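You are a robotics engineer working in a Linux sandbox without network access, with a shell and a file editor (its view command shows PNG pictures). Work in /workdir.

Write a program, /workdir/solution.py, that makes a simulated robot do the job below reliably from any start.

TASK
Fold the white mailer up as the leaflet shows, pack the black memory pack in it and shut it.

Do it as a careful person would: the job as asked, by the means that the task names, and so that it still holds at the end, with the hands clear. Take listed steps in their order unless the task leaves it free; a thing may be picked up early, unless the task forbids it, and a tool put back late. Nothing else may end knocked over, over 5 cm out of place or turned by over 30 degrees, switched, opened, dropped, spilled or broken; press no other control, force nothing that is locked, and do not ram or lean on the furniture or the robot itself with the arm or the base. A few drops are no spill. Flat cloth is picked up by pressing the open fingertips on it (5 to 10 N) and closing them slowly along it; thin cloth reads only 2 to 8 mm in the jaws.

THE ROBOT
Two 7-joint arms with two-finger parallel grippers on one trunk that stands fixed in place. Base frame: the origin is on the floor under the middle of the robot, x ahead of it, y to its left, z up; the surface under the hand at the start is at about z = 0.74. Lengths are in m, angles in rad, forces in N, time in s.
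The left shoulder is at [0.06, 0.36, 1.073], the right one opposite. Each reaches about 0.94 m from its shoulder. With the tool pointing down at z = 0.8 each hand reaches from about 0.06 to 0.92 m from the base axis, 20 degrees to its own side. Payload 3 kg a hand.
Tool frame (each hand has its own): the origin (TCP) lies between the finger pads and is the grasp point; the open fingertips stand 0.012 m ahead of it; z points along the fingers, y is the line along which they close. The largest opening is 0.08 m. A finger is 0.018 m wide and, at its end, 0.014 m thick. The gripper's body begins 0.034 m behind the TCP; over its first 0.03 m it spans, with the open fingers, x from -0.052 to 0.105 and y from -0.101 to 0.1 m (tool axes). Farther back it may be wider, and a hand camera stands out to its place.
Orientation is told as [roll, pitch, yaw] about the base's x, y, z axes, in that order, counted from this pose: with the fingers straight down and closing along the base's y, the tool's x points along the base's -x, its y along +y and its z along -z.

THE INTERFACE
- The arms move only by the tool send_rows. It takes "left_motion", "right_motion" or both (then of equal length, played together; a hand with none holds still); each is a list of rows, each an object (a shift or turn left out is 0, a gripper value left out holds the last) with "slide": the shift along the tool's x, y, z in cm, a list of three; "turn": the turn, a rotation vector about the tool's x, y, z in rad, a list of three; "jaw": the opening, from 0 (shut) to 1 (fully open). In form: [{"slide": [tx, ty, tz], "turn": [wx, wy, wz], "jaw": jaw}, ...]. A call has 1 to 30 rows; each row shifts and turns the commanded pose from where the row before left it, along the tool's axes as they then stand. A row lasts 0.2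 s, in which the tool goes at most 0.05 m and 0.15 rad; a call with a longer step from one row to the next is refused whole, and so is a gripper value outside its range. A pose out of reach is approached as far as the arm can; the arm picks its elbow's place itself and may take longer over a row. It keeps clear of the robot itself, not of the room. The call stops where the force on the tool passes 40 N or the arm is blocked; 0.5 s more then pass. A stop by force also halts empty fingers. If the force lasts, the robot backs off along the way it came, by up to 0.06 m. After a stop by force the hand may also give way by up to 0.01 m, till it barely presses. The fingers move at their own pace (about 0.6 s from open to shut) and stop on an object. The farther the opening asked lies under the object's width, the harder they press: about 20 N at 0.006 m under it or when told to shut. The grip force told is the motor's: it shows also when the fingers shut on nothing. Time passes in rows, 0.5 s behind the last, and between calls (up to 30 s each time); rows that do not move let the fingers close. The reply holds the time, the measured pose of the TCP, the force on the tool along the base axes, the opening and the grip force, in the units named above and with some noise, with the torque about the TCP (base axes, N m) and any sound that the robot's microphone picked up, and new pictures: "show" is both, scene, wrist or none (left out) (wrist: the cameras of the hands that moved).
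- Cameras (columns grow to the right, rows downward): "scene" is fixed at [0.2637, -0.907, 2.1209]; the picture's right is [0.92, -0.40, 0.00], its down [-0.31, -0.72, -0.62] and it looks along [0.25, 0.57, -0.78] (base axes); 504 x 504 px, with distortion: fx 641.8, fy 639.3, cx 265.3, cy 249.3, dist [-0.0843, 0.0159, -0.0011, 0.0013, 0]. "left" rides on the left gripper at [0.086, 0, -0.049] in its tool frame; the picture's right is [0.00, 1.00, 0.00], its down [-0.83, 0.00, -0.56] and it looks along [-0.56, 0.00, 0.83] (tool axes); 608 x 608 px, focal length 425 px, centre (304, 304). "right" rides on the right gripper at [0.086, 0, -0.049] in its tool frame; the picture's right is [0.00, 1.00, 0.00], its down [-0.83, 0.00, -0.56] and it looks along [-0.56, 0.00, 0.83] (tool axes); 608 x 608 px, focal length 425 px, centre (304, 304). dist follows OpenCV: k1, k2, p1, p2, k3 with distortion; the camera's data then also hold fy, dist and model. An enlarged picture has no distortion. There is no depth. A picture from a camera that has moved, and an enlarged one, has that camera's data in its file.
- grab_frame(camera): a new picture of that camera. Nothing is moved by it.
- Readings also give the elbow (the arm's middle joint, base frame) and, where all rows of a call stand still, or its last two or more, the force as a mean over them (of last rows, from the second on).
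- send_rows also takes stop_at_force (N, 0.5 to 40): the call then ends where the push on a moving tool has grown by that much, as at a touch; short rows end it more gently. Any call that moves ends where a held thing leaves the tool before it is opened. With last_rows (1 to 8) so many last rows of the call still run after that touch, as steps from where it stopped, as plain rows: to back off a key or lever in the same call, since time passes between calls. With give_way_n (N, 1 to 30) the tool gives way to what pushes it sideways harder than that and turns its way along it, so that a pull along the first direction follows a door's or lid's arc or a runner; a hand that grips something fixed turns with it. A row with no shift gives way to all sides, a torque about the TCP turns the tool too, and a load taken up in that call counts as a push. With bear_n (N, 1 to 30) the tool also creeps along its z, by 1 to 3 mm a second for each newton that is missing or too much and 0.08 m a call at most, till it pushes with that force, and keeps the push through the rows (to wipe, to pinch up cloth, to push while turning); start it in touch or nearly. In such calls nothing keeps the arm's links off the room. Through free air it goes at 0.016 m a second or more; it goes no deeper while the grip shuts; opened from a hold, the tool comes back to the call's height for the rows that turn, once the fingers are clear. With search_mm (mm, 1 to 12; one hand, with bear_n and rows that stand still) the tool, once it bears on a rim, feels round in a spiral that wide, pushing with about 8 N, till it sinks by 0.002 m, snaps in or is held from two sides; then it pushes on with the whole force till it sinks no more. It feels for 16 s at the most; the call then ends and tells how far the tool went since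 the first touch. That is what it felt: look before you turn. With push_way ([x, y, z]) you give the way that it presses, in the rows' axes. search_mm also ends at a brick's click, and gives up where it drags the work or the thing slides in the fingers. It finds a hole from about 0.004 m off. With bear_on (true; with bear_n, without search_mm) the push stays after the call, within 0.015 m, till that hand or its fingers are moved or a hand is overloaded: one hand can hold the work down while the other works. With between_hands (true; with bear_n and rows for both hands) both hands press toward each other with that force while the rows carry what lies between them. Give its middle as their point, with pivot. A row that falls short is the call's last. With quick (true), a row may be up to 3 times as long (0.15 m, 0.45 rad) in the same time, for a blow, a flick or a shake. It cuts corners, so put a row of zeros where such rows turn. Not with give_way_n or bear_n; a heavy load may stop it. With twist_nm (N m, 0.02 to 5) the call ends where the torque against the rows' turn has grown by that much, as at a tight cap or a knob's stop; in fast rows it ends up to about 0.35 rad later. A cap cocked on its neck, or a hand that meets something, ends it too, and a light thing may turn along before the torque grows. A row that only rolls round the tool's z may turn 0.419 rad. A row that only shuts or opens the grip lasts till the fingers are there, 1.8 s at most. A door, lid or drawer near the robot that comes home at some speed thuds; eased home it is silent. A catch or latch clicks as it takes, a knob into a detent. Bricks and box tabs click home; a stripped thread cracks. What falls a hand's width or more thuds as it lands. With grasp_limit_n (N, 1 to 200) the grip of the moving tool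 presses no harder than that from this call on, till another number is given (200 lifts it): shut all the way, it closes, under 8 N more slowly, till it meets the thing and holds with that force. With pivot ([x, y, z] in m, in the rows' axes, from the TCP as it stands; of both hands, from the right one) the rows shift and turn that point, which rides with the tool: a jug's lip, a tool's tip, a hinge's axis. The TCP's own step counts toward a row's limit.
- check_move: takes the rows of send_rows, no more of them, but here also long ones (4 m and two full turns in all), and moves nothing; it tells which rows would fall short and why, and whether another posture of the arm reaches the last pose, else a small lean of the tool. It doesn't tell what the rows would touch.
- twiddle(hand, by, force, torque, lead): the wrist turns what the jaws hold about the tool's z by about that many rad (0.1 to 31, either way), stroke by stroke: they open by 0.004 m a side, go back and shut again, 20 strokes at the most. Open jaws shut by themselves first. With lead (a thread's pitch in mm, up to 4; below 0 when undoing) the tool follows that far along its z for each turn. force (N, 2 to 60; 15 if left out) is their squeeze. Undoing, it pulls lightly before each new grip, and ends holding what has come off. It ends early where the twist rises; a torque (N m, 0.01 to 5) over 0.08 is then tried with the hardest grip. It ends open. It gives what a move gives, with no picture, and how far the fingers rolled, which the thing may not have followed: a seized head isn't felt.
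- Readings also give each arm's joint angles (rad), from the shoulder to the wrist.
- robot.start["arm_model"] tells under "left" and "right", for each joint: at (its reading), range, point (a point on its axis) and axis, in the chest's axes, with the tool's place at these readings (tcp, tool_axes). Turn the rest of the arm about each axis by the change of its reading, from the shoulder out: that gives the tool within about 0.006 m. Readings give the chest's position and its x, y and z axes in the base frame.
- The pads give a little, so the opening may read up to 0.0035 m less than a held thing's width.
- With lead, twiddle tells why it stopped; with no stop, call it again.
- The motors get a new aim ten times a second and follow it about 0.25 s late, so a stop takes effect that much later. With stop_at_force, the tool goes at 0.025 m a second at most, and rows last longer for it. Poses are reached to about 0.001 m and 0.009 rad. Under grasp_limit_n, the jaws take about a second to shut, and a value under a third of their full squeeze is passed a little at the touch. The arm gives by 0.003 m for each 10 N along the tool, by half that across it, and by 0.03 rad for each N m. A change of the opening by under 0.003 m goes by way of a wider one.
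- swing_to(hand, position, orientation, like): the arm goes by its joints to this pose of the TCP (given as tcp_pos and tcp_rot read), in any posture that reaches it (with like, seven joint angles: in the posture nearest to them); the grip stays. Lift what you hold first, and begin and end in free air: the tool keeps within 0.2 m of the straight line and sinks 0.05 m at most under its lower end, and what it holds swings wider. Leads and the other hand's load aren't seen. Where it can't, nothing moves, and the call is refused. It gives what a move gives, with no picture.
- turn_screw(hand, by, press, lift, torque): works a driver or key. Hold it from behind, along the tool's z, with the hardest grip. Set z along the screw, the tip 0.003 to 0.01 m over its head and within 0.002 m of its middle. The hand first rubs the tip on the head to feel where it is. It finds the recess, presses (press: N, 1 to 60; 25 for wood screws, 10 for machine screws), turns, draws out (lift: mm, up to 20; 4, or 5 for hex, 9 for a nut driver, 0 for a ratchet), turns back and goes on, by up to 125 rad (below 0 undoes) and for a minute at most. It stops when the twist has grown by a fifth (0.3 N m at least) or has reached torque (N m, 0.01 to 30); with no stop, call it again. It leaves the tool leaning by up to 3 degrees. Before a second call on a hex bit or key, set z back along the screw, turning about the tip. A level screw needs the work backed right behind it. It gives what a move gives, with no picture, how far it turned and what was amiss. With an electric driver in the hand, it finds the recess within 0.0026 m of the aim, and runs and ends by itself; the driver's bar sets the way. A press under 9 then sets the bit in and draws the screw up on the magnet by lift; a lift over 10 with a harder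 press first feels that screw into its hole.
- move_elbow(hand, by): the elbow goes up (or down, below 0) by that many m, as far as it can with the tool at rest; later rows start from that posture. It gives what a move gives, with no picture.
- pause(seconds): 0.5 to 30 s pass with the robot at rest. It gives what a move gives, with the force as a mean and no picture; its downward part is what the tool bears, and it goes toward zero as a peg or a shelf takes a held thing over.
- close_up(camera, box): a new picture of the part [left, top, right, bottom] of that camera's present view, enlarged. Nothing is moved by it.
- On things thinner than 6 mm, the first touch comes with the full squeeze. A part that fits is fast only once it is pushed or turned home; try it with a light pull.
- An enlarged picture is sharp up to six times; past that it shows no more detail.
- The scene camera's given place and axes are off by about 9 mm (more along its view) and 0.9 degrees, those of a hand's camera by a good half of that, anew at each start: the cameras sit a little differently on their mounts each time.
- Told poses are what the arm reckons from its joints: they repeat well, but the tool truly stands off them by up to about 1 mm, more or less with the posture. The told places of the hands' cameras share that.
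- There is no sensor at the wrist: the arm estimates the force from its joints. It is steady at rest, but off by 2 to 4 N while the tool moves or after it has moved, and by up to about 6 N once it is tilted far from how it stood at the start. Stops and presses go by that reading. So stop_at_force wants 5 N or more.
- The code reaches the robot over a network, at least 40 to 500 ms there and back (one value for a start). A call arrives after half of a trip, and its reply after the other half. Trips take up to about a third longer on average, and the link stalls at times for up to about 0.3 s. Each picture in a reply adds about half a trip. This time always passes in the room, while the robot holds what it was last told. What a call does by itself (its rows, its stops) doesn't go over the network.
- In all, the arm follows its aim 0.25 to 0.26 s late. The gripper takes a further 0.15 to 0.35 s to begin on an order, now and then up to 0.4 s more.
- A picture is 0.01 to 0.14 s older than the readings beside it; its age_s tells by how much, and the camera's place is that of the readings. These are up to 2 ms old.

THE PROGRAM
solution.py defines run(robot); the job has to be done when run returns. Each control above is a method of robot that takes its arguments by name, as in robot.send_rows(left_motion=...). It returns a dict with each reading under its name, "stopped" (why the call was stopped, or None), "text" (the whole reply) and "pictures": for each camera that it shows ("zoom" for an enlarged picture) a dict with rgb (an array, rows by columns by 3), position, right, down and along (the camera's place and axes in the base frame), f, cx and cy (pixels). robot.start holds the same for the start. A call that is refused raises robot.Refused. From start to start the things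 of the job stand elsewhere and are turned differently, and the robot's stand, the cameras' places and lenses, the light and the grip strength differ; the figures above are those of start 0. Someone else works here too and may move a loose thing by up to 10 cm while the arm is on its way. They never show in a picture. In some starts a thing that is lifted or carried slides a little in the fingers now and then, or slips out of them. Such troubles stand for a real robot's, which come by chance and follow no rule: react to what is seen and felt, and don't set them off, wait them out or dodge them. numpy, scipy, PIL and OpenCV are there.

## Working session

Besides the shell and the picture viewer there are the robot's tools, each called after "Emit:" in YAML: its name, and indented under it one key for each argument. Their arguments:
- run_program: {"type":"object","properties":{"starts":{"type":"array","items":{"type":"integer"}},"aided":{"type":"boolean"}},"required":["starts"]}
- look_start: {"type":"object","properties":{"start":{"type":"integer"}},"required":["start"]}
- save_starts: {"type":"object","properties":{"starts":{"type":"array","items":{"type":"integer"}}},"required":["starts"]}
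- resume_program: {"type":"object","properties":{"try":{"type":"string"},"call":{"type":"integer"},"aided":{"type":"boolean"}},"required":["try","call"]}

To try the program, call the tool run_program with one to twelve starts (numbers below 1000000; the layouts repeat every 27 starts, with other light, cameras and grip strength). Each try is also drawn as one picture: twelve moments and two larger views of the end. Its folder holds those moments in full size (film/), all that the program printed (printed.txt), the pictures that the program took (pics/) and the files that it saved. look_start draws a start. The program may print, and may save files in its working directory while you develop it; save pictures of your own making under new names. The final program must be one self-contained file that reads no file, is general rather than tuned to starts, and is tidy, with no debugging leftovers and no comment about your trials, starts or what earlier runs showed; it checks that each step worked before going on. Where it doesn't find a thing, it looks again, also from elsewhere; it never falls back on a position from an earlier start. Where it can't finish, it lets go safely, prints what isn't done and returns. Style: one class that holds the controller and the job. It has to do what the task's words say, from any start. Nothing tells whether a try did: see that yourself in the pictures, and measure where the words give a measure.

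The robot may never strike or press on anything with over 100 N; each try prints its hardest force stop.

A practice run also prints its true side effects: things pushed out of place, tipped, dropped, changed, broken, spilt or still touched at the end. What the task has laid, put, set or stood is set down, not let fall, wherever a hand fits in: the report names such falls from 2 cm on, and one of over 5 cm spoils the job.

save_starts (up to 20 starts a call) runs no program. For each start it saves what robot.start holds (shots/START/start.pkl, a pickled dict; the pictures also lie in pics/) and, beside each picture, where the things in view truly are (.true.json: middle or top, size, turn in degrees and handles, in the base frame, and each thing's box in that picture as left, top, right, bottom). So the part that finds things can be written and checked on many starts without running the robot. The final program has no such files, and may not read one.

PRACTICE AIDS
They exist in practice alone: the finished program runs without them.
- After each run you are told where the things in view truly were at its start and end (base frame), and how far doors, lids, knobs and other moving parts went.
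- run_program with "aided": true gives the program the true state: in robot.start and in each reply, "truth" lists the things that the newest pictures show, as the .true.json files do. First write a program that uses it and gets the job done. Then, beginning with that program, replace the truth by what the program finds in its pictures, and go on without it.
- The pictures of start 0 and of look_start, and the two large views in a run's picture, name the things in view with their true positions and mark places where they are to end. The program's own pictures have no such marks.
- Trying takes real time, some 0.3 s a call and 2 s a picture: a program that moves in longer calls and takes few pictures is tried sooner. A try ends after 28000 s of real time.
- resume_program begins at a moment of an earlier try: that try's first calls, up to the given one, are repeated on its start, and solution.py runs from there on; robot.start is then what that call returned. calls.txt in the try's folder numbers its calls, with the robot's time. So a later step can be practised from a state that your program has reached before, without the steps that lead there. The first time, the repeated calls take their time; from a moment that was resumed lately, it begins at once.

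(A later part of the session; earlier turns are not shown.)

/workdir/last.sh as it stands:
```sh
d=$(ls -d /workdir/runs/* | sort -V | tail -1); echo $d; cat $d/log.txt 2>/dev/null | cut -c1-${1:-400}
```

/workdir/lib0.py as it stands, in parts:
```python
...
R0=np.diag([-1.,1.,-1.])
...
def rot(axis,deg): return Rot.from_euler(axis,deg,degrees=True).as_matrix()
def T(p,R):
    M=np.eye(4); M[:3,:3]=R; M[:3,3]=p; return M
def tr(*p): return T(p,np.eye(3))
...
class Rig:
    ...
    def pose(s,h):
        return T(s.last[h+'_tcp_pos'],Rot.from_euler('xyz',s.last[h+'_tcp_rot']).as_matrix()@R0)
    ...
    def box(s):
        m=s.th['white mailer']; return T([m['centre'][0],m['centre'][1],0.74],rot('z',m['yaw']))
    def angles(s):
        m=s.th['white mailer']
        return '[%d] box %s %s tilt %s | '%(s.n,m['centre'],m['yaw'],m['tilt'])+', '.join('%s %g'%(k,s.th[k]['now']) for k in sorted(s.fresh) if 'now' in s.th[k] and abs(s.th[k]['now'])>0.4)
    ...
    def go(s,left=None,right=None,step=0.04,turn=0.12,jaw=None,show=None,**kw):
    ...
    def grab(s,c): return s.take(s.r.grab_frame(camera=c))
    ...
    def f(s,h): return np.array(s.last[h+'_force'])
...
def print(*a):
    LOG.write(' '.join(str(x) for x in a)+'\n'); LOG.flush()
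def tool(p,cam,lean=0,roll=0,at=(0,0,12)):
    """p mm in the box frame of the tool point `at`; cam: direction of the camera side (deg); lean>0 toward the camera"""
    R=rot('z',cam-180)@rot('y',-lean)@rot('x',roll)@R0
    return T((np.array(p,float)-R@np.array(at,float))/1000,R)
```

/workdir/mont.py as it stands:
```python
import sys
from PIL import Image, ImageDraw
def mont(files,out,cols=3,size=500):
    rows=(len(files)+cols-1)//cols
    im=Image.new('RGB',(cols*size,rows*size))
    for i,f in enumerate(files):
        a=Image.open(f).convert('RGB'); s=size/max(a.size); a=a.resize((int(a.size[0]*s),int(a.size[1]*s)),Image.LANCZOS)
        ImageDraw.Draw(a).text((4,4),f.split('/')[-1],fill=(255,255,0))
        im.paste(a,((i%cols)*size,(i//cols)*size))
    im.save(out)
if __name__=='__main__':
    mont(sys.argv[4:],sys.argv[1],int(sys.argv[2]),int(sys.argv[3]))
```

View /workdir/v/a.png

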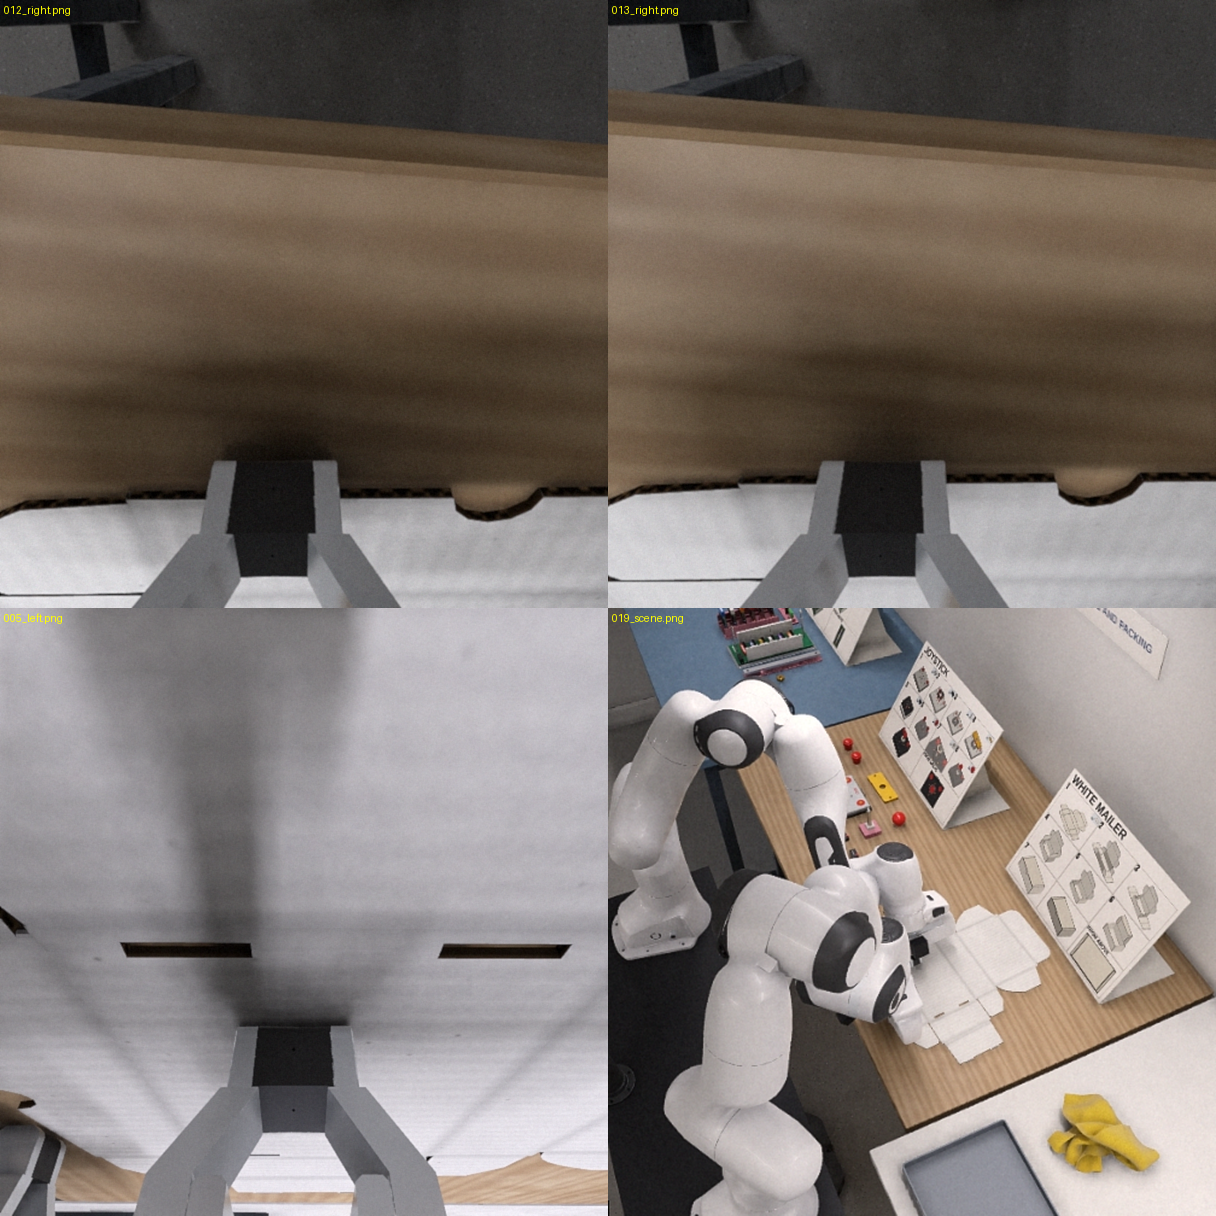

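```bash
cd /workdir; cat > e2.py <<'E'
def run(robot):
    g=Rig(robot); B=g.box()
    up=lambda M,h: tr(0,0,h)@M
    H=B@tool([35,35,3],90,20,at=(9,0,12))
    W=lambda v,z,lean=0: B@tool([35,v,z],-90,lean,at=(-9,0,12))
    loc=lambda: (np.linalg.inv(B)@g.pose('left')@[-0.009,0,0.012,1])[:3]*1000
    g.go(right=up(H,0.08),left=up(W(-116,0),0.08),jaw=0)
    g.go(right=up(H,0.004),left=up(W(-116,0),0.004))
    g.go(right=up(H,-0.004),left=W(-116,0.7),step=0.002); print(g.pose('right')[:3,3],g.f('right'),g.angles())
    for v in (-111,-109,-108,-107,-106):
        g.go(left=W(v,0.7),step=0.001); print(v,loc(),g.f('left'),g.f('right'))
    for v,z in ((-106,4),(-105,9),(-103,14),(-98,19),(-88,22)):
        g.go(left=W(v,z),right=g.cmd['right'],step=0.002,show='wrist'); print(v,z,loc(),g.f('left'),g.f('right'),g.angles())
    g.go(left=W(-70,25),right=g.cmd['right'],step=0.005,show='both'); print(g.angles())
    g.go(left=W(-120,25),right=g.cmd['right'],step=0.01,show='both'); print(g.angles())
E
cat lib0.py e2.py > solution.py
```

```text
(no output)
```

Emit:
run_program:
  starts: [26]
  aided: true

```text
start 26: the program ran to its end; ended at 31 s after 15 calls; force stops 0; side effects: mailer is still touched; picture: runs/006_start26/film.png
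truly, at the start (base frame, m): white mailer middle [0.594, -0.12, 0.741], turned -178.0 degrees; black memory pack middle [0.563, 0.139, 0.753], turned 50.0 degrees; white mailer inside top [0.594, -0.124, 0.743], turned -178.0 degrees; microswitch middle [0.545, 0.227, 0.745], turned -97.0 degrees; white mailer right back ear middle [0.482, -0.206, 0.741], turned to 0.0 degrees (shut 90.0, open 0.0); microswitch middle [0.596, 0.227, 0.745], turned -93.0 degrees; white mailer right lid wing middle [0.499, -0.289, 0.741], turned to 0.0 degrees (shut 90.0, open 0.0); microswitch middle [0.544, 0.296, 0.745], turned -86.0 degrees; white mailer back wall middle [0.597, -0.203, 0.741], turned to -0.0 degrees (shut 90.0, open 0.0); white mailer lid middle [0.6, -0.284, 0.741], turned to -0.0 degrees (shut 90.0, open 0.0); white mailer right outer wall middle [0.474, -0.124, 0.741], turned to -0.0 degrees (shut 90.0, open 0.0); microswitch middle [0.596, 0.296, 0.745], turned -81.0 degrees; steel stick middle [0.663, 0.286, 0.784], turned -90.0 degrees; white mailer right wall top middle [0.444, -0.126, 0.741], turned to -0.0 degrees (shut 90.0, open 0.0); white dust washer middle [0.663, 0.212, 0.746], turned 90.0 degrees; white mailer right inner wall middle [0.415, -0.127, 0.741], turned to -0.0 degrees (shut 90.0, open 0.0)
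truly, at the end (base frame, m): white mailer middle [0.595, -0.121, 0.741], turned -178.0 degrees; black memory pack middle [0.563, 0.139, 0.753], turned 50.0 degrees; white mailer inside top [0.595, -0.125, 0.743], turned -178.0 degrees; white mailer back wall middle [0.598, -0.204, 0.742], turned to 0.1 degrees (shut 90.0, open 0.0); white mailer front wall middle [0.592, -0.039, 0.742], turned to 0.2 degrees (shut 90.0, open 0.0); white mailer right outer wall middle [0.475, -0.126, 0.742], turned to 0.0 degrees (shut 90.0, open 0.0); white mailer right back ear middle [0.483, -0.207, 0.742], turned to 0.0 degrees (shut 90.0, open 0.0); white mailer right front ear middle [0.477, -0.044, 0.742], turned to 0.0 degrees (shut 90.0, open 0.0); white mailer right wall top middle [0.445, -0.127, 0.742], turned to -0.0 degrees (shut 90.0, open 0.0); white mailer lid middle [0.601, -0.286, 0.742], turned to 0.0 degrees (shut 90.0, open 0.0); white mailer right inner wall middle [0.416, -0.128, 0.742], turned to -0.0 degrees (shut 90.0, open 0.0); white mailer right lid wing middle [0.5, -0.291, 0.742], turned to 0.0 degrees (shut 90.0, open 0.0); white mailer left outer wall middle [0.715, -0.117, 0.742], turned to 0.0 degrees (shut 90.0, open 0.0); white mailer left back ear middle [0.713, -0.198, 0.742], turned to 0.0 degrees (shut 90.0, open 0.0); white mailer left front ear middle [0.706, -0.035, 0.742], turned to -0.0 degrees (shut 90.0, open 0.0); white mailer left wall top middle [0.745, -0.116, 0.742], turned to -0.0 degrees (shut 90.0, open 0.0)
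truly, parts that move: white mailer right back ear turns from 90 (shut) to 0 (open) degrees: 0 at the start, 0 to 0 on the way, 0 at the end; white mailer right lid wing turns from 90 (shut) to 0 (open) degrees: 0 at the start, 0 to 0 on the way, 0 at the end; white mailer back wall turns from 90 (shut) to 0 (open) degrees: -0 at the start, -0 to 1.2 on the way, 0.1 at the end; white mailer lid turns from 90 (shut) to 0 (open) degrees: -0 at the start, -0 to -0 on the way, 0 at the end; white mailer right outer wall turns from 90 (shut) to 0 (open) degrees: -0 at the start, -0 to 0.1 on the way, 0 at the end; white mailer right wall top turns from 90 (shut) to 0 (open) degrees: -0 at the start, -0 to -0 on the way, -0 at the end; white mailer right inner wall turns from 90 (shut) to 0 (open) degrees: -0 at the start, -0 to -0 on the way, -0 at the end; white mailer front wall turns from 90 (shut) to 0 (open) degrees: 0 at the start, 0 to 6.8 on the way, 0.2 at the end
```

```bash
cd /workdir; ./last.sh; d=$(ls -d runs/* | tail -1); python3 mont.py v/a.png 4 400 $(ls $d/pics/*_left.png | tail -7)  $(ls $d/pics/*_right.png | tail -3) $(ls $d/pics/*_scene.png | tail -2)
```

```text
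/workdir/runs/006_start26
   [3] right off by 0.0041 0.004
[ 0.5605 -0.1517  0.7574] [-6.1 -0.2 12.1] [3] box [0.594, -0.12, 0.741] -178.0 tilt 0 | 
-111 [  35.1965 -111.4265    0.682 ] [-0.9  2.5  0.5] [-5.4 -0.8 11.7]
-109 [  35.2663 -109.4277    0.082 ] [-0.9  2.7  0. ] [-4.9 -0.8 11.3]
-108 [  35.0759 -109.3208    0.082 ] [-0.7  3.8  0.5] [-4.1 -0.9 10.7]
-107 [  34.983  -109.1415    0.0641] [-1.5  5.7  0.5] [-3.7 -0.8 10.3]
-106 [  34.7901 -108.9346    0.0641] [-1.4  6.1  0.7] [-3.6 -1.   9.6]
   [9] right off by 0.0041 0.004
-106 4 [  34.897  -108.7383    2.3641] [-0.6  5.2 -1.3] [-3.8 -1.  10. ] [9] box [0.594, -0.12, 0.741] -178.0 tilt 0 | front wall 2.2
   [10] right off by 0.0045 0.005
-105 9 [  35.0175 -107.6545    6.9552] [-0.4  6.5 -1.6] [-3.7 -2.  10.3] [10] box [0.595, -0.121, 0.742] -178.0 tilt 1 | back wall 0.6, front wall 4.9
   [11] left off by 0.0043 0.008
   [11] right off by 0.0048 0.008
-103 14 [  34.6492 -106.7652   11.7373] [ 0.5  9.  -2.6] [-4.2 -2.9 12.4] [11] box [0.595, -0.122, 0.743] -178.0 tilt 1 | back wall 1.2, front wall 6.8
   [12] right off by 0.0044 0.008
-98 19 [ 35.147  -98.5169  18.282 ] [-0.8  0.7  0.2] [-2.8 -2.7 10.5] [12] box [0.595, -0.121, 0.741] -178.0 tilt 0 | 
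   [13] right off by 0.0044 0.008
-88 22 [ 34.8138 -87.9989  21.382 ] [ 0.1  1.6 -0.4] [-3.4 -2.7 10.8] [13] box [0.595, -0.121, 0.741] -178.0 tilt 0 | 
   [14] right off by 0.0043 0.008
[14] box [0.595, -0.121, 0.741] -178.0 tilt 0 | 
   [15] right off by 0.0043 0.008
[15] box [0.595, -0.121, 0.741] -178.0 tilt 0 | 
```

View /workdir/v/a.png

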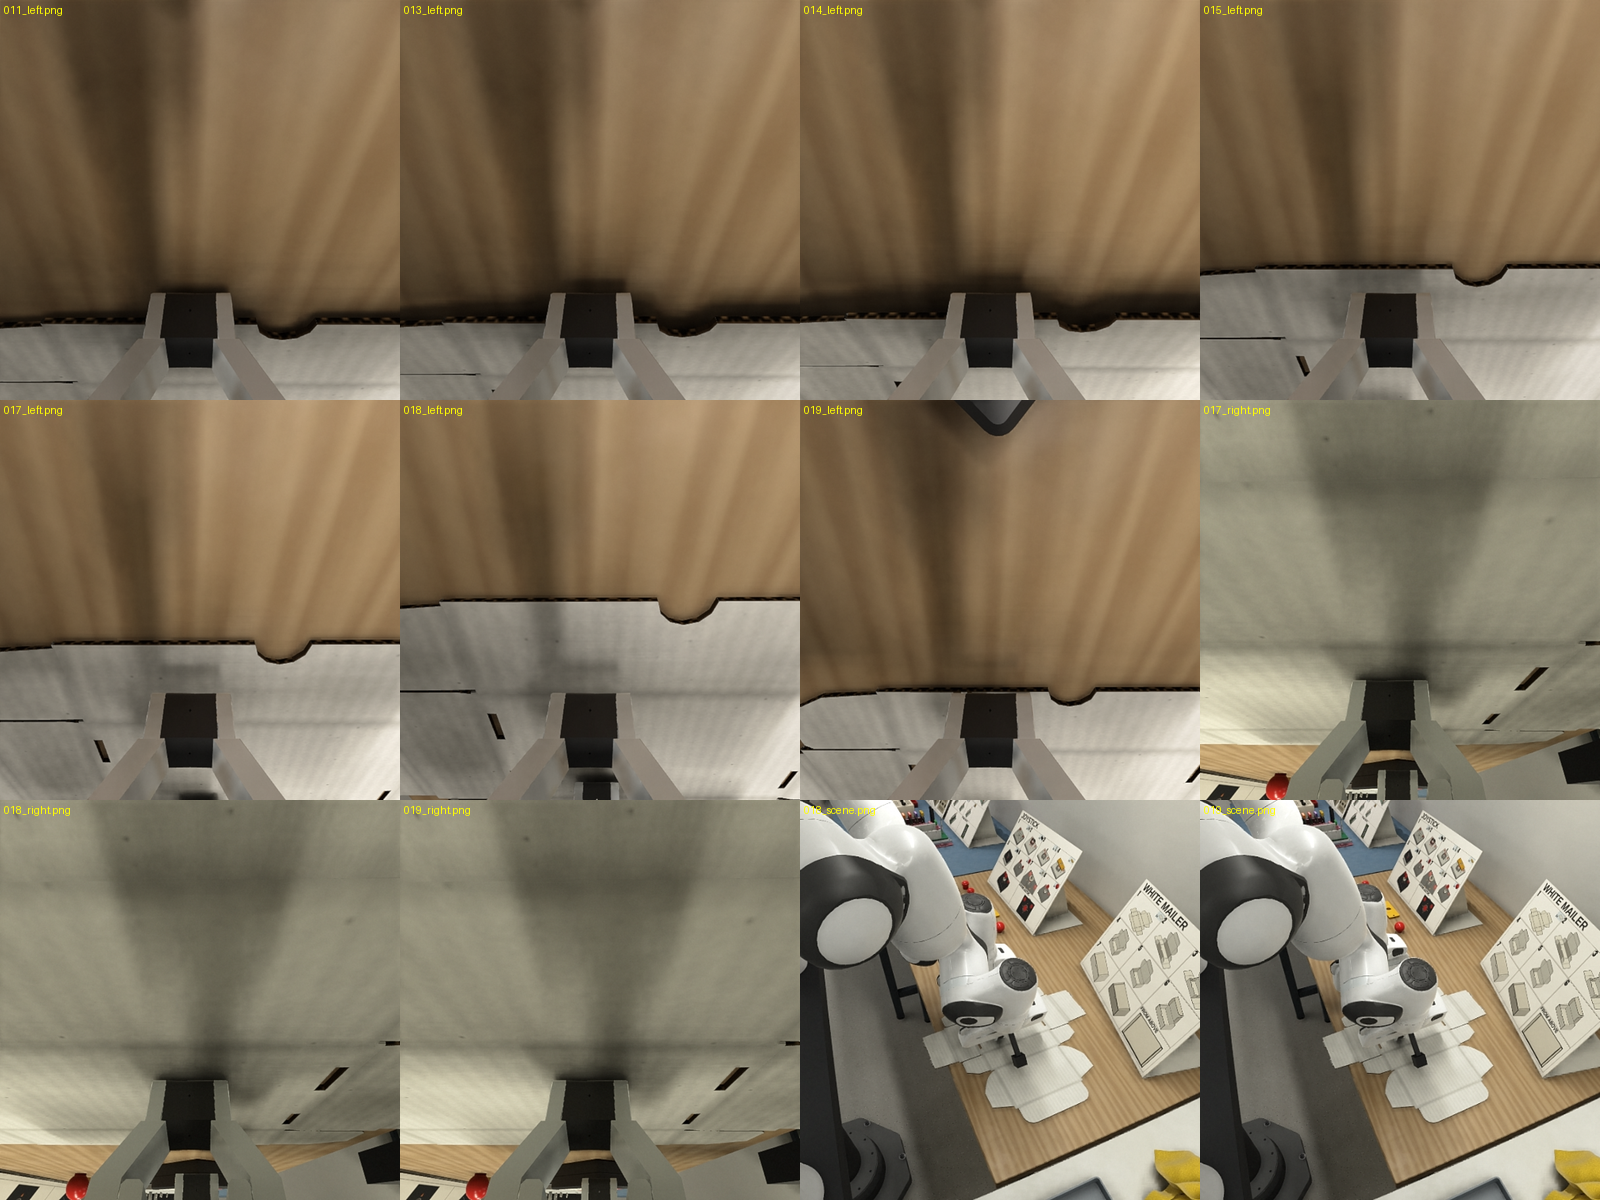

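```bash
cd /workdir; cat > e3.py <<'E'
def run(robot):
    g=Rig(robot); B=g.box(); h='right'
    up=lambda M,h: tr(0,0,h)@M
    W=lambda roll,z,v=-26,gap=80: B@tool([35,v,z],0,0,roll,at=(0,-gap/2-7,12))
    st=lambda s: print(s,(np.linalg.inv(B)@g.pose(h))[:3,3]*1000,g.f(h),'open',g.last[h+'_opening'],g.last[h+'_finger_force'],g.angles())
    g.go(right=W(-2,60),left=T([0.5,0.3,1.0],R0))
    g.go(right=W(-2,6))
    g.go(right=W(-1.8,-1),step=0.002,show='wrist'); st('down')
    g.go(right=[g.cmd[h]]*4,jaw=0,grasp_limit_n=7,show='wrist'); st('shut')
    for a in (3,8,14,20):
        g.go(right=W(a,0.3 if a>10 else -0.5,gap=76),turn=0.04,show='both' if a==20 else 'wrist'); st('roll %d'%a)
E
cat lib0.py e3.py > solution.py
```

```text
(no output)
```

Emit:
run_program:
  starts: [26]
  aided: true

```text
start 26: the program ran to its end; ended at 22 s after 8 calls; force stops 0; side effects: none; picture: runs/007_start26/film.png
truly, at the start (base frame, m): white mailer middle [0.594, -0.12, 0.741], turned -178.0 degrees; black memory pack middle [0.563, 0.139, 0.753], turned 50.0 degrees; white mailer inside top [0.594, -0.124, 0.743], turned -178.0 degrees; microswitch middle [0.545, 0.227, 0.745], turned -97.0 degrees; white mailer right back ear middle [0.482, -0.206, 0.741], turned to 0.0 degrees (shut 90.0, open 0.0); microswitch middle [0.596, 0.227, 0.745], turned -93.0 degrees; white mailer right lid wing middle [0.499, -0.289, 0.741], turned to 0.0 degrees (shut 90.0, open 0.0); microswitch middle [0.544, 0.296, 0.745], turned -86.0 degrees; white mailer back wall middle [0.597, -0.203, 0.741], turned to -0.0 degrees (shut 90.0, open 0.0); white mailer lid middle [0.6, -0.284, 0.741], turned to -0.0 degrees (shut 90.0, open 0.0); white mailer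 right outer wall middle [0.474, -0.124, 0.741], turned to -0.0 degrees (shut 90.0, open 0.0); microswitch middle [0.596, 0.296, 0.745], turned -81.0 degrees; steel stick middle [0.663, 0.286, 0.784], turned -90.0 degrees; white mailer right wall top middle [0.444, -0.126, 0.741], turned to -0.0 degrees (shut 90.0, open 0.0); white dust washer middle [0.663, 0.212, 0.746], turned 90.0 degrees; white mailer right inner wall middle [0.415, -0.127, 0.741], turned to -0.0 degrees (shut 90.0, open 0.0)
truly, at the end (base frame, m): white mailer middle [0.594, -0.106, 0.742], turned -178.0 degrees; black memory pack middle [0.563, 0.139, 0.753], turned 50.0 degrees; white mailer inside top [0.594, -0.11, 0.743], turned -178.0 degrees; white mailer front wall middle [0.591, -0.023, 0.742], turned to 1.3 degrees (shut 90.0, open 0.0); white mailer right front ear middle [0.477, -0.028, 0.742], turned to 0.0 degrees (shut 90.0, open 0.0); white mailer right outer wall middle [0.474, -0.11, 0.742], turned to 0.0 degrees (shut 90.0, open 0.0); white mailer right wall top middle [0.444, -0.111, 0.742], turned to -0.0 degrees (shut 90.0, open 0.0); white mailer back wall middle [0.597, -0.189, 0.742], turned to -0.0 degrees (shut 90.0, open 0.0); white mailer right inner wall middle [0.415, -0.112, 0.742], turned to -0.0 degrees (shut 90.0, open 0.0); white mailer left front ear middle [0.706, -0.02, 0.742], turned to 0.0 degrees (shut 90.0, open 0.0); white mailer right back ear middle [0.482, -0.191, 0.742], turned to 0.0 degrees (shut 90.0, open 0.0); white mailer left outer wall middle [0.714, -0.102, 0.742], turned to 0.0 degrees (shut 90.0, open 0.0); white mailer left wall top middle [0.744, -0.101, 0.742], turned to -0.0 degrees (shut 90.0, open 0.0); white mailer left back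 ear middle [0.711, -0.184, 0.742], turned to 0.1 degrees (shut 90.0, open 0.0); white mailer lid middle [0.6, -0.27, 0.742], turned to 0.0 degrees (shut 90.0, open 0.0); white mailer left inner wall middle [0.773, -0.1, 0.742], turned to -0.0 degrees (shut 90.0, open 0.0)
truly, parts that move: white mailer right back ear turns from 90 (shut) to 0 (open) degrees: 0 at the start, 0 to 0 on the way, 0 at the end; white mailer right lid wing turns from 90 (shut) to 0 (open) degrees: 0 at the start, 0 to 0 on the way, 0 at the end; white mailer back wall turns from 90 (shut) to 0 (open) degrees: -0 at the start, -0 to -0 on the way, -0 at the end; white mailer lid turns from 90 (shut) to 0 (open) degrees: -0 at the start, -0 to -0 on the way, 0 at the end; white mailer right outer wall turns from 90 (shut) to 0 (open) degrees: -0 at the start, -0 to -0 on the way, 0 at the end; white mailer right wall top turns from 90 (shut) to 0 (open) degrees: -0 at the start, -0 to -0 on the way, -0 at the end; white mailer right inner wall turns from 90 (shut) to 0 (open) degrees: -0 at the start, -0 to -0 on the way, -0 at the end; white mailer front wall turns from 90 (shut) to 0 (open) degrees: 0 at the start, 0 to 1.3 on the way, 1.3 at the end
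```

```bash
cd /workdir; ./last.sh; d=$(ls -d runs/* | tail -1); python3 mont.py v/a.png 3 420 $(ls $d/pics/*_right.png | tail -6)
```

```text
/workdir/runs/007_start26
   [3] right off by 0.0046 0.007
down [ 34.3613 -73.3439  14.1   ] [-3.4 -3.5  9.6] open 0.0795 0.1 [3] box [0.594, -0.12, 0.741] -178.0 tilt 0 | 
   [4] right off by 0.0053 0.002
shut [ 33.6988 -75.1218  14.3   ] [-1.8  0.1 10.6] open 0.0725 5.6 [4] box [0.594, -0.118, 0.741] -178.0 tilt 0 | 
roll 3 [ 34.301  -69.3393  17.    ] [-0.4 -1.4  8.2] open 0.0571 0.2 [5] box [0.594, -0.119, 0.741] -178.0 tilt 0 | front wall 1.3
roll 8 [ 34.5462 -68.0471  18.6   ] [ 1.3 -0.4  1.4] open 0.0244 0.0 [6] box [0.594, -0.109, 0.741] -178.0 tilt 0 | front wall 1.3
roll 14 [ 35.1947 -66.6689  23.3   ] [-1.   1.2 -0.3] open 0.0 17.4 [7] box [0.594, -0.106, 0.742] -178.0 tilt 0 | front wall 1.3
roll 20 [ 34.6789 -64.2494  27.1   ] [-2.4  1.3 -1.3] open 0.0 17.4 [8] box [0.594, -0.106, 0.742] -178.0 tilt 0 | front wall 1.3
```

View /workdir/v/a.png

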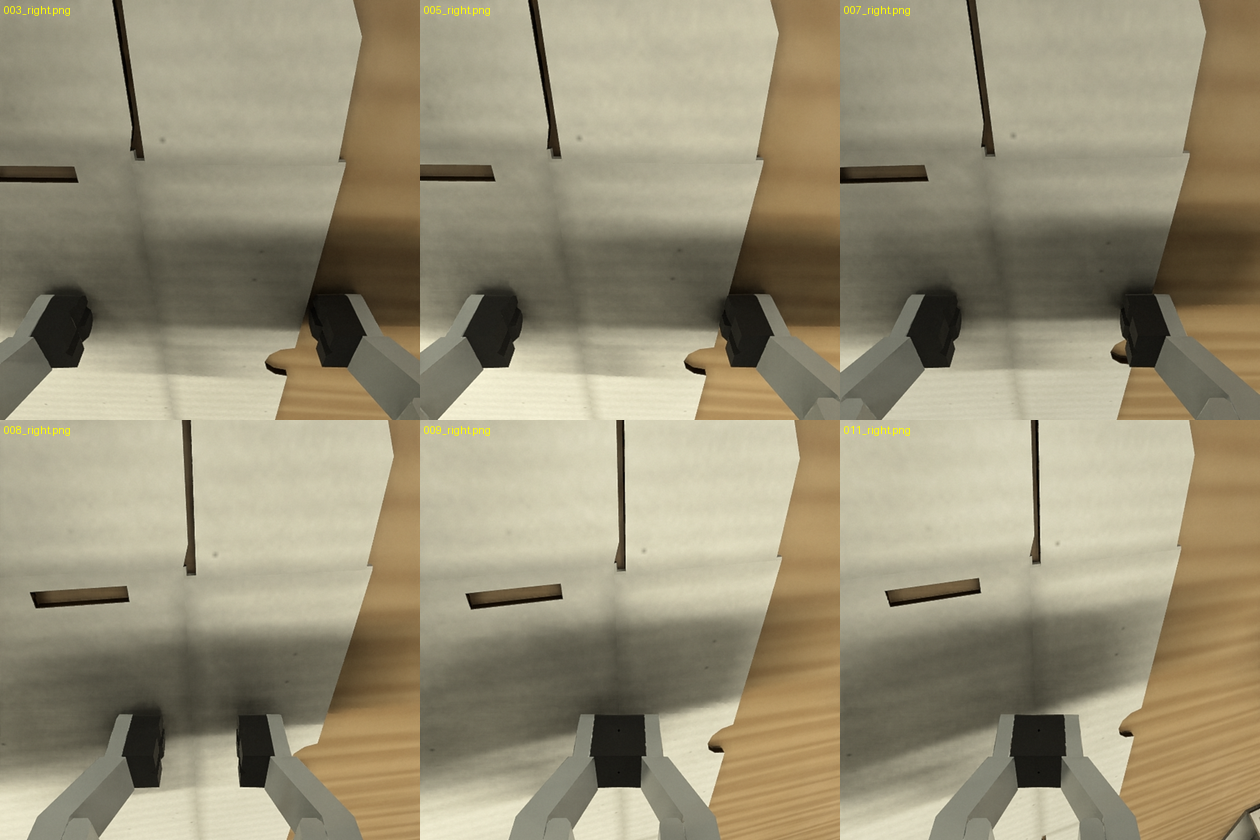

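```bash
cd /workdir; cat runs/006_start26/calls.txt | tr '\n' ';'; cat > e2.py <<'E'
def run(robot):
    g=Rig(robot); B=g.box()
    up=lambda M,h: tr(0,0,h)@M
    H=B@tool([35,20,3],90,20,at=(9,0,12))
    W=lambda v,z,lean=0: B@tool([35,v,z],-90,lean,at=(-9,0,12))
    loc=lambda: (np.linalg.inv(B)@g.pose('left')@[-0.009,0,0.012,1])[:3]*1000
    st=lambda s: print(s,loc(),g.f('left'),g.f('right'),g.angles())
    g.go(right=up(H,0.08),left=up(W(-116,0),0.08),jaw=0)
    g.go(right=up(H,0.004),left=up(W(-116,0),0.004))
    g.go(right=up(H,-0.006),left=W(-116,0.3),step=0.003); st('a')
    g.go(left=[W(v,z) for v,z in ((-110,0.3),(-106,0.3),(-105,0.3),(-105,5),(-104,10),(-101,15),(-95,18))],show='wrist'); st('b')
    g.go(left=W(-85,18),step=0.005,show='wrist'); st('c')
    g.go(left=W(-110,18),step=0.01,show='wrist'); st('back')
    g.go(left=W(-70,25,10),step=0.01,show='wrist'); st('d')
    g.go(left=W(-110,25,10),step=0.01,show='wrist'); st('back')
    g.go(left=W(-58,35,10),step=0.01,show='wrist'); st('e')
    g.go(left=W(-110,35,10),step=0.01,show='wrist'); st('back')
    robot.pause(seconds=10); g.grab('left'); st('10 s')
E
cat lib0.py e2.py > solution.py
```

```text
1 3.7 s send_rows;2 5.1 s send_rows;3 6.9 s send_rows;4 8.9 s send_rows;5 10.3 s send_rows;6 11.5 s send_rows;7 12.7 s send_rows;8 14.0 s send_rows;9 15.3 s send_rows;10 17.6 s send_rows;11 19.6 s send_rows;12 21.9 s send_rows;13 24.7 s send_rows;14 26.9 s send_rows;15 29.7 s send_rows;
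```

Emit:
run_program:
  starts: [26]
  aided: true

```text
start 26: the program ran to its end; ended at 35 s after 12 calls; force stops 1, the hardest at 40 N; side effects: mailer is still touched; picture: runs/008_start26/film.png
truly, at the start (base frame, m): white mailer middle [0.594, -0.12, 0.741], turned -178.0 degrees; black memory pack middle [0.563, 0.139, 0.753], turned 50.0 degrees; white mailer inside top [0.594, -0.124, 0.743], turned -178.0 degrees; microswitch middle [0.545, 0.227, 0.745], turned -97.0 degrees; white mailer right back ear middle [0.482, -0.206, 0.741], turned to 0.0 degrees (shut 90.0, open 0.0); microswitch middle [0.596, 0.227, 0.745], turned -93.0 degrees; white mailer right lid wing middle [0.499, -0.289, 0.741], turned to 0.0 degrees (shut 90.0, open 0.0); microswitch middle [0.544, 0.296, 0.745], turned -86.0 degrees; white mailer back wall middle [0.597, -0.203, 0.741], turned to -0.0 degrees (shut 90.0, open 0.0); white mailer lid middle [0.6, -0.284, 0.741], turned to -0.0 degrees (shut 90.0, open 0.0); white mailer right outer wall middle [0.474, -0.124, 0.741], turned to -0.0 degrees (shut 90.0, open 0.0); microswitch middle [0.596, 0.296, 0.745], turned -81.0 degrees; steel stick middle [0.663, 0.286, 0.784], turned -90.0 degrees; white mailer right wall top middle [0.444, -0.126, 0.741], turned to -0.0 degrees (shut 90.0, open 0.0); white dust washer middle [0.663, 0.212, 0.746], turned 90.0 degrees; white mailer right inner wall middle [0.415, -0.127, 0.741], turned to -0.0 degrees (shut 90.0, open 0.0)
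truly, at the end (base frame, m): white mailer middle [0.595, -0.123, 0.741], turned -178.0 degrees; black memory pack middle [0.563, 0.139, 0.753], turned 50.0 degrees; white mailer inside top [0.596, -0.127, 0.743], turned -178.0 degrees; white mailer front wall middle [0.592, -0.04, 0.742], turned to 0.0 degrees (shut 90.0, open 0.0); white mailer back wall middle [0.599, -0.206, 0.742], turned to 0.0 degrees (shut 90.0, open 0.0); white mailer right outer wall middle [0.476, -0.128, 0.742], turned to 0.1 degrees (shut 90.0, open 0.0); white mailer right front ear middle [0.477, -0.046, 0.742], turned to 0.0 degrees (shut 90.0, open 0.0); white mailer right back ear middle [0.484, -0.209, 0.742], turned to 0.0 degrees (shut 90.0, open 0.0); white mailer right wall top middle [0.446, -0.129, 0.742], turned to -0.0 degrees (shut 90.0, open 0.0); white mailer right inner wall middle [0.416, -0.13, 0.742], turned to -0.0 degrees (shut 90.0, open 0.0); white mailer lid middle [0.602, -0.287, 0.742], turned to -0.0 degrees (shut 90.0, open 0.0); white mailer left outer wall middle [0.715, -0.118, 0.742], turned to 0.0 degrees (shut 90.0, open 0.0); white mailer left front ear middle [0.707, -0.037, 0.742], turned to 0.0 degrees (shut 90.0, open 0.0); white mailer left back ear middle [0.713, -0.2, 0.742], turned to 0.0 degrees (shut 90.0, open 0.0); white mailer right lid wing middle [0.501, -0.293, 0.742], turned to 0.0 degrees (shut 90.0, open 0.0); white mailer left wall top middle [0.745, -0.117, 0.742], turned to -0.0 degrees (shut 90.0, open 0.0)
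truly, parts that move: white mailer right back ear turns from 90 (shut) to 0 (open) degrees: 0 at the start, 0 to 0 on the way, 0 at the end; white mailer right lid wing turns from 90 (shut) to 0 (open) degrees: 0 at the start, 0 to 0 on the way, 0 at the end; white mailer back wall turns from 90 (shut) to 0 (open) degrees: -0 at the start, -0 to -0 on the way, 0 at the end; white mailer lid turns from 90 (shut) to 0 (open) degrees: -0 at the start, -0 to -0 on the way, -0 at the end; white mailer right outer wall turns from 90 (shut) to 0 (open) degrees: -0 at the start, -0 to 0.1 on the way, 0.1 at the end; white mailer right wall top turns from 90 (shut) to 0 (open) degrees: -0 at the start, -0 to -0 on the way, -0 at the end; white mailer right inner wall turns from 90 (shut) to 0 (open) degrees: -0 at the start, -0 to -0 on the way, -0 at the end; white mailer front wall turns from 90 (shut) to 0 (open) degrees: 0 at the start, 0 to 0 on the way, 0 at the end
```

```bash
cd /workdir; ./last.sh; d=$(ls -d runs/* | tail -1); python3 mont.py v/a.png 4 360 $(ls $d/pics/*_left.png | tail -8)
```

```text
/workdir/runs/008_start26
   [3] right off by 0.0061 0.006
a [  34.5697 -115.8703    0.209 ] [-2.6  0.8  2.2] [-8.1 -0.5 15.9] [3] box [0.594, -0.12, 0.741] -178.0 tilt 0 | 
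   [4] stopped: stopped in row 7 (right hand): the force on the tool passed its limit at 40 N (the readings are from after the stop); the commanded pose is now the measured one
b [  35.2503 -105.0593   10.9553] [ 0.2  0.3 -0.3] [-0.6 -0.4  0.4] [4] box [0.595, -0.123, 0.741] -178.0 tilt 0 | 
c [ 34.2125 -85.6758  17.582 ] [-0.3 -0.5  0.3] [-0.5  0.4 -0.5] [5] box [0.595, -0.123, 0.741] -178.0 tilt 0 | 
back [  34.4289 -110.9988   17.282 ] [-0.6  0.1  0.8] [-1.6 -0.1 -0.9] [6] box [0.595, -0.123, 0.741] -178.0 tilt 0 | 
d [ 33.6291 -71.0694  25.0503] [-0.7  1.8  0.6] [-2.9  1.1  0.9] [7] box [0.595, -0.123, 0.741] -178.0 tilt 0 | 
back [  34.2738 -109.9053   24.9613] [ 0.4  1.2 -0.9] [-2.2  0.7  0.5] [8] box [0.595, -0.123, 0.741] -178.0 tilt 0 | 
e [ 34.7489 -59.4215  33.8285] [-1.7  1.3 -0.2] [-1.8  1.1 -0.2] [9] box [0.595, -0.123, 0.741] -178.0 tilt 0 | 
back [  34.8594 -110.3363   34.3503] [0.1 1.3 0.9] [-2.4  1.  -0.1] [10] box [0.595, -0.123, 0.741] -178.0 tilt 0 | 
10 s [  34.8594 -110.3363   34.3503] [0.1 1.3 0.9] [-2.4  1.  -0.1] [11] box [0.595, -0.123, 0.741] -178.0 tilt 0 | 
```

View /workdir/v/a.png

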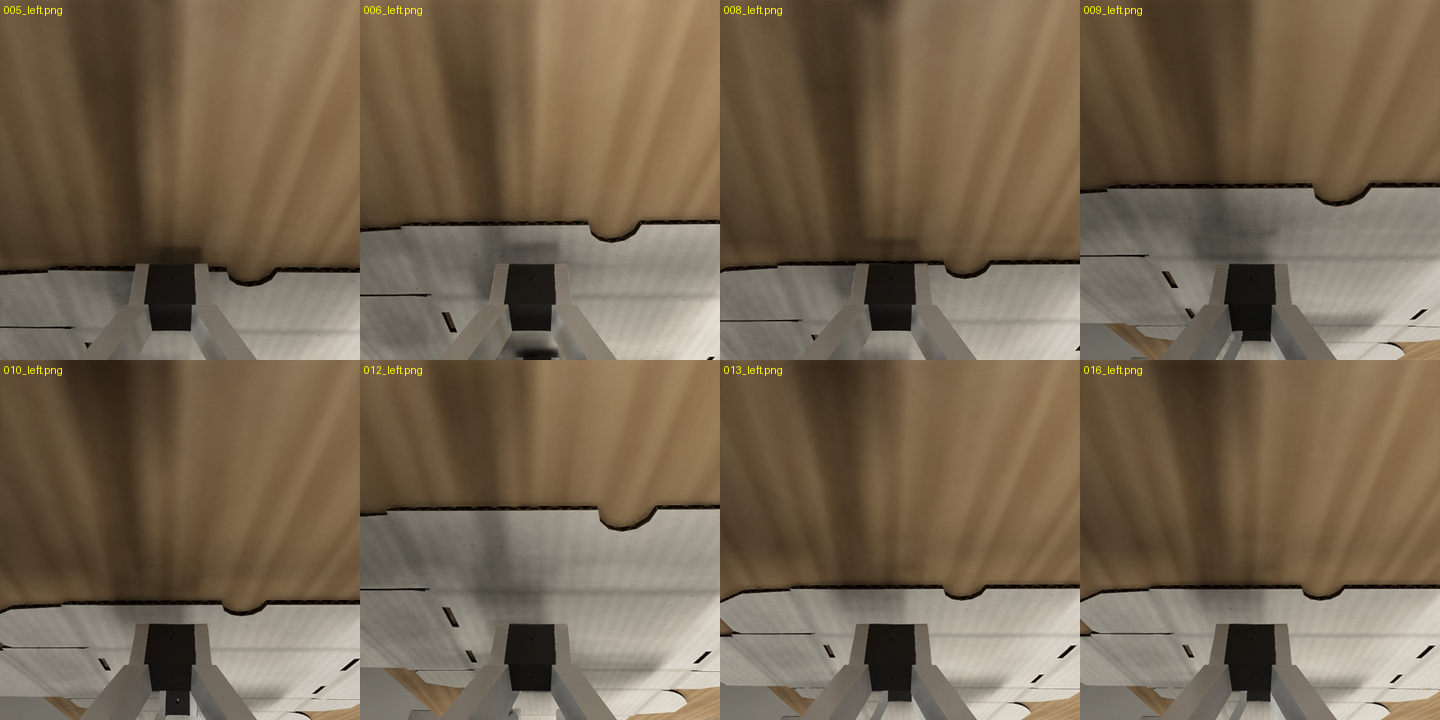

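```bash
cd /workdir
cat > e4.py <<'E'
def run(robot):
    g=Rig(robot); B=g.box()
    up=lambda M,h: tr(0,0,h)@M
    D=tool([0,0,3],-90)
    g.go(right=up(B@D,0.03),left=T([0.45,0.3,1.0],R0))
    g.go(right=up(B@D,-0.003),step=0.005); print(g.f('right'))
    B2=T([0.40,-0.03,0.74],rot('z',-90))
    g.go(right=up(B2@D,-0.003),step=0.015); print(g.f('right'))
    g.go(right=up(B2@D,0.15),show='wrist'); print(g.angles())
    B=g.box()
    H=B@tool([-60,-20,3],180,20,at=(9,0,12))
    W=lambda v,z,lean=30: B@tool([55,v,z],-90,lean,at=(-9,0,12))
    loc=lambda: (np.linalg.inv(B)@g.pose('right')@[-0.009,0,0.012,1])[:3]*1000
    st=lambda s: print(s,loc(),g.f('right'),g.f('left'),g.angles())
    g.go(left=up(H,0.08),right=up(W(-125,0),0.08),jaw=0)
    g.go(left=up(H,0.004),right=W(-125,-16))
    g.go(left=up(H,-0.004),right=W(-103,-16),step=0.005,show='wrist'); st('a')
    for v,z in ((-103,-5),(-102,5),(-98,12),(-90,18)):
        g.go(right=W(v,z),step=0.005,show='wrist'); st('b')
    g.go(right=W(-115,15),step=0.01,show='wrist'); st('back')
    g.go(right=W(-70,25),step=0.01,show='wrist'); st('d')
    g.go(right=W(-110,25),step=0.01,show='wrist'); st('back')
    g.go(right=W(-56,35),step=0.01,show='wrist'); st('e')
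    g.go(right=W(-100,35),step=0.01,show='wrist'); st('back')
    robot.pause(seconds=10); g.grab('right'); st('10 s')
    g.go(right=[W(-56,40),W(-30,32,20)],step=0.01,show='wrist'); st('f')
    g.go(right=W(-90,45),step=0.01,show='wrist'); st('back')
    g.go(right=[W(-56,45),W(-30,32,20),W(-15,15,10)],step=0.01,show='wrist'); st('g')
    g.go(right=[W(-30,50),W(-90,45)],step=0.01,show='wrist'); st('back')
    robot.pause(seconds=10); g.grab('right'); st('10 s')
E
cat lib0.py e4.py > solution.py
```

```text
(no output)
```

Emit:
run_program:
  starts: [4]
  aided: true

```text
start 4: the program ran to its end; ended at 61 s after 24 calls; force stops 5, the hardest at 40 N; side effects: none; picture: runs/009_start4/film.png
truly, at the start (base frame, m): white mailer middle [0.509, -0.034, 0.741], turned -86.0 degrees; black memory pack middle [0.559, 0.238, 0.753], turned 174.0 degrees; white mailer inside top [0.513, -0.034, 0.743], turned -86.0 degrees; steel stick middle [0.563, 0.436, 0.784], turned -90.0 degrees; white dust washer middle [0.563, 0.362, 0.746], turned 90.0 degrees; red ball knob middle [0.639, 0.43, 0.758], turned 90.0 degrees; white mailer right outer wall middle [0.516, -0.154, 0.741], turned to -0.0 degrees (shut 90.0, open 0.0); pink stick holder middle [0.563, 0.436, 0.747], turned -90.0 degrees; microswitch middle [0.496, 0.378, 0.745], turned -93.0 degrees; white mailer right wall top middle [0.518, -0.184, 0.741], turned to 0.0 degrees (shut 90.0, open 0.0); white mailer right back ear middle [0.598, -0.143, 0.741], turned to 0.0 degrees (shut 90.0, open 0.0); white mailer right inner wall middle [0.52, -0.213, 0.741], turned to 0.0 degrees (shut 90.0, open 0.0); white mailer right front ear middle [0.435, -0.154, 0.741], turned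 to -0.0 degrees (shut 90.0, open 0.0); microswitch middle [0.496, 0.446, 0.745], turned -81.0 degrees; white mailer back wall middle [0.592, -0.029, 0.741], turned to -0.0 degrees (shut 90.0, open 0.0); white mailer front wall middle [0.426, -0.039, 0.741], turned to 0.0 degrees (shut 90.0, open 0.0)
truly, at the end (base frame, m): white mailer middle [0.504, -0.034, 0.741], turned -86.0 degrees; black memory pack middle [0.559, 0.238, 0.753], turned 174.0 degrees; white mailer inside top [0.508, -0.034, 0.743], turned -86.0 degrees; white mailer left outer wall middle [0.497, 0.086, 0.742], turned to 0.1 degrees (shut 90.0, open 0.0); white mailer front wall middle [0.422, -0.039, 0.742], turned to 0.1 degrees (shut 90.0, open 0.0); white mailer right front ear middle [0.43, -0.153, 0.742], turned to 0.0 degrees (shut 90.0, open 0.0); white mailer left front ear middle [0.415, 0.075, 0.742], turned to 0.0 degrees (shut 90.0, open 0.0); white mailer back wall middle [0.587, -0.029, 0.742], turned to 0.0 degrees (shut 90.0, open 0.0); white mailer left back ear middle [0.578, 0.086, 0.742], turned to 0.0 degrees (shut 90.0, open 0.0); white mailer right outer wall middle [0.512, -0.154, 0.742], turned to 0.0 degrees (shut 90.0, open 0.0); white mailer right wall top middle [0.514, -0.183, 0.742], turned to -0.0 degrees (shut 90.0, open 0.0); white mailer right inner wall middle [0.515, -0.213, 0.742], turned to -0.0 degrees (shut 90.0, open 0.0); white mailer right back ear middle [0.593, -0.143, 0.742], turned to 0.0 degrees (shut 90.0, open 0.0); white mailer left lid wing middle [0.663, 0.078, 0.742], turned to -0.0 degrees (shut 90.0, open 0.0); white mailer lid middle [0.668, -0.024, 0.742], turned to -0.0 degrees (shut 90.0, open 0.0); white mailer right lid wing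 middle [0.676, -0.124, 0.742], turned to 0.0 degrees (shut 90.0, open 0.0)
truly, parts that move: white mailer right outer wall turns from 90 (shut) to 0 (open) degrees: -0 at the start, -0 to -0 on the way, 0 at the end; white mailer right wall top turns from 90 (shut) to 0 (open) degrees: 0 at the start, 0 to 0 on the way, -0 at the end; white mailer right back ear turns from 90 (shut) to 0 (open) degrees: 0 at the start, 0 to 0 on the way, 0 at the end; white mailer right inner wall turns from 90 (shut) to 0 (open) degrees: 0 at the start, 0 to 0 on the way, -0 at the end; white mailer right front ear turns from 90 (shut) to 0 (open) degrees: -0 at the start, -0 to -0 on the way, 0 at the end; white mailer back wall turns from 90 (shut) to 0 (open) degrees: -0 at the start, -0 to -0 on the way, 0 at the end; white mailer front wall turns from 90 (shut) to 0 (open) degrees: 0 at the start, 0 to 0.1 on the way, 0.1 at the end; white mailer left outer wall turns from 90 (shut) to 0 (open) degrees: -0 at the start, -0 to 0.1 on the way, 0.1 at the end
```

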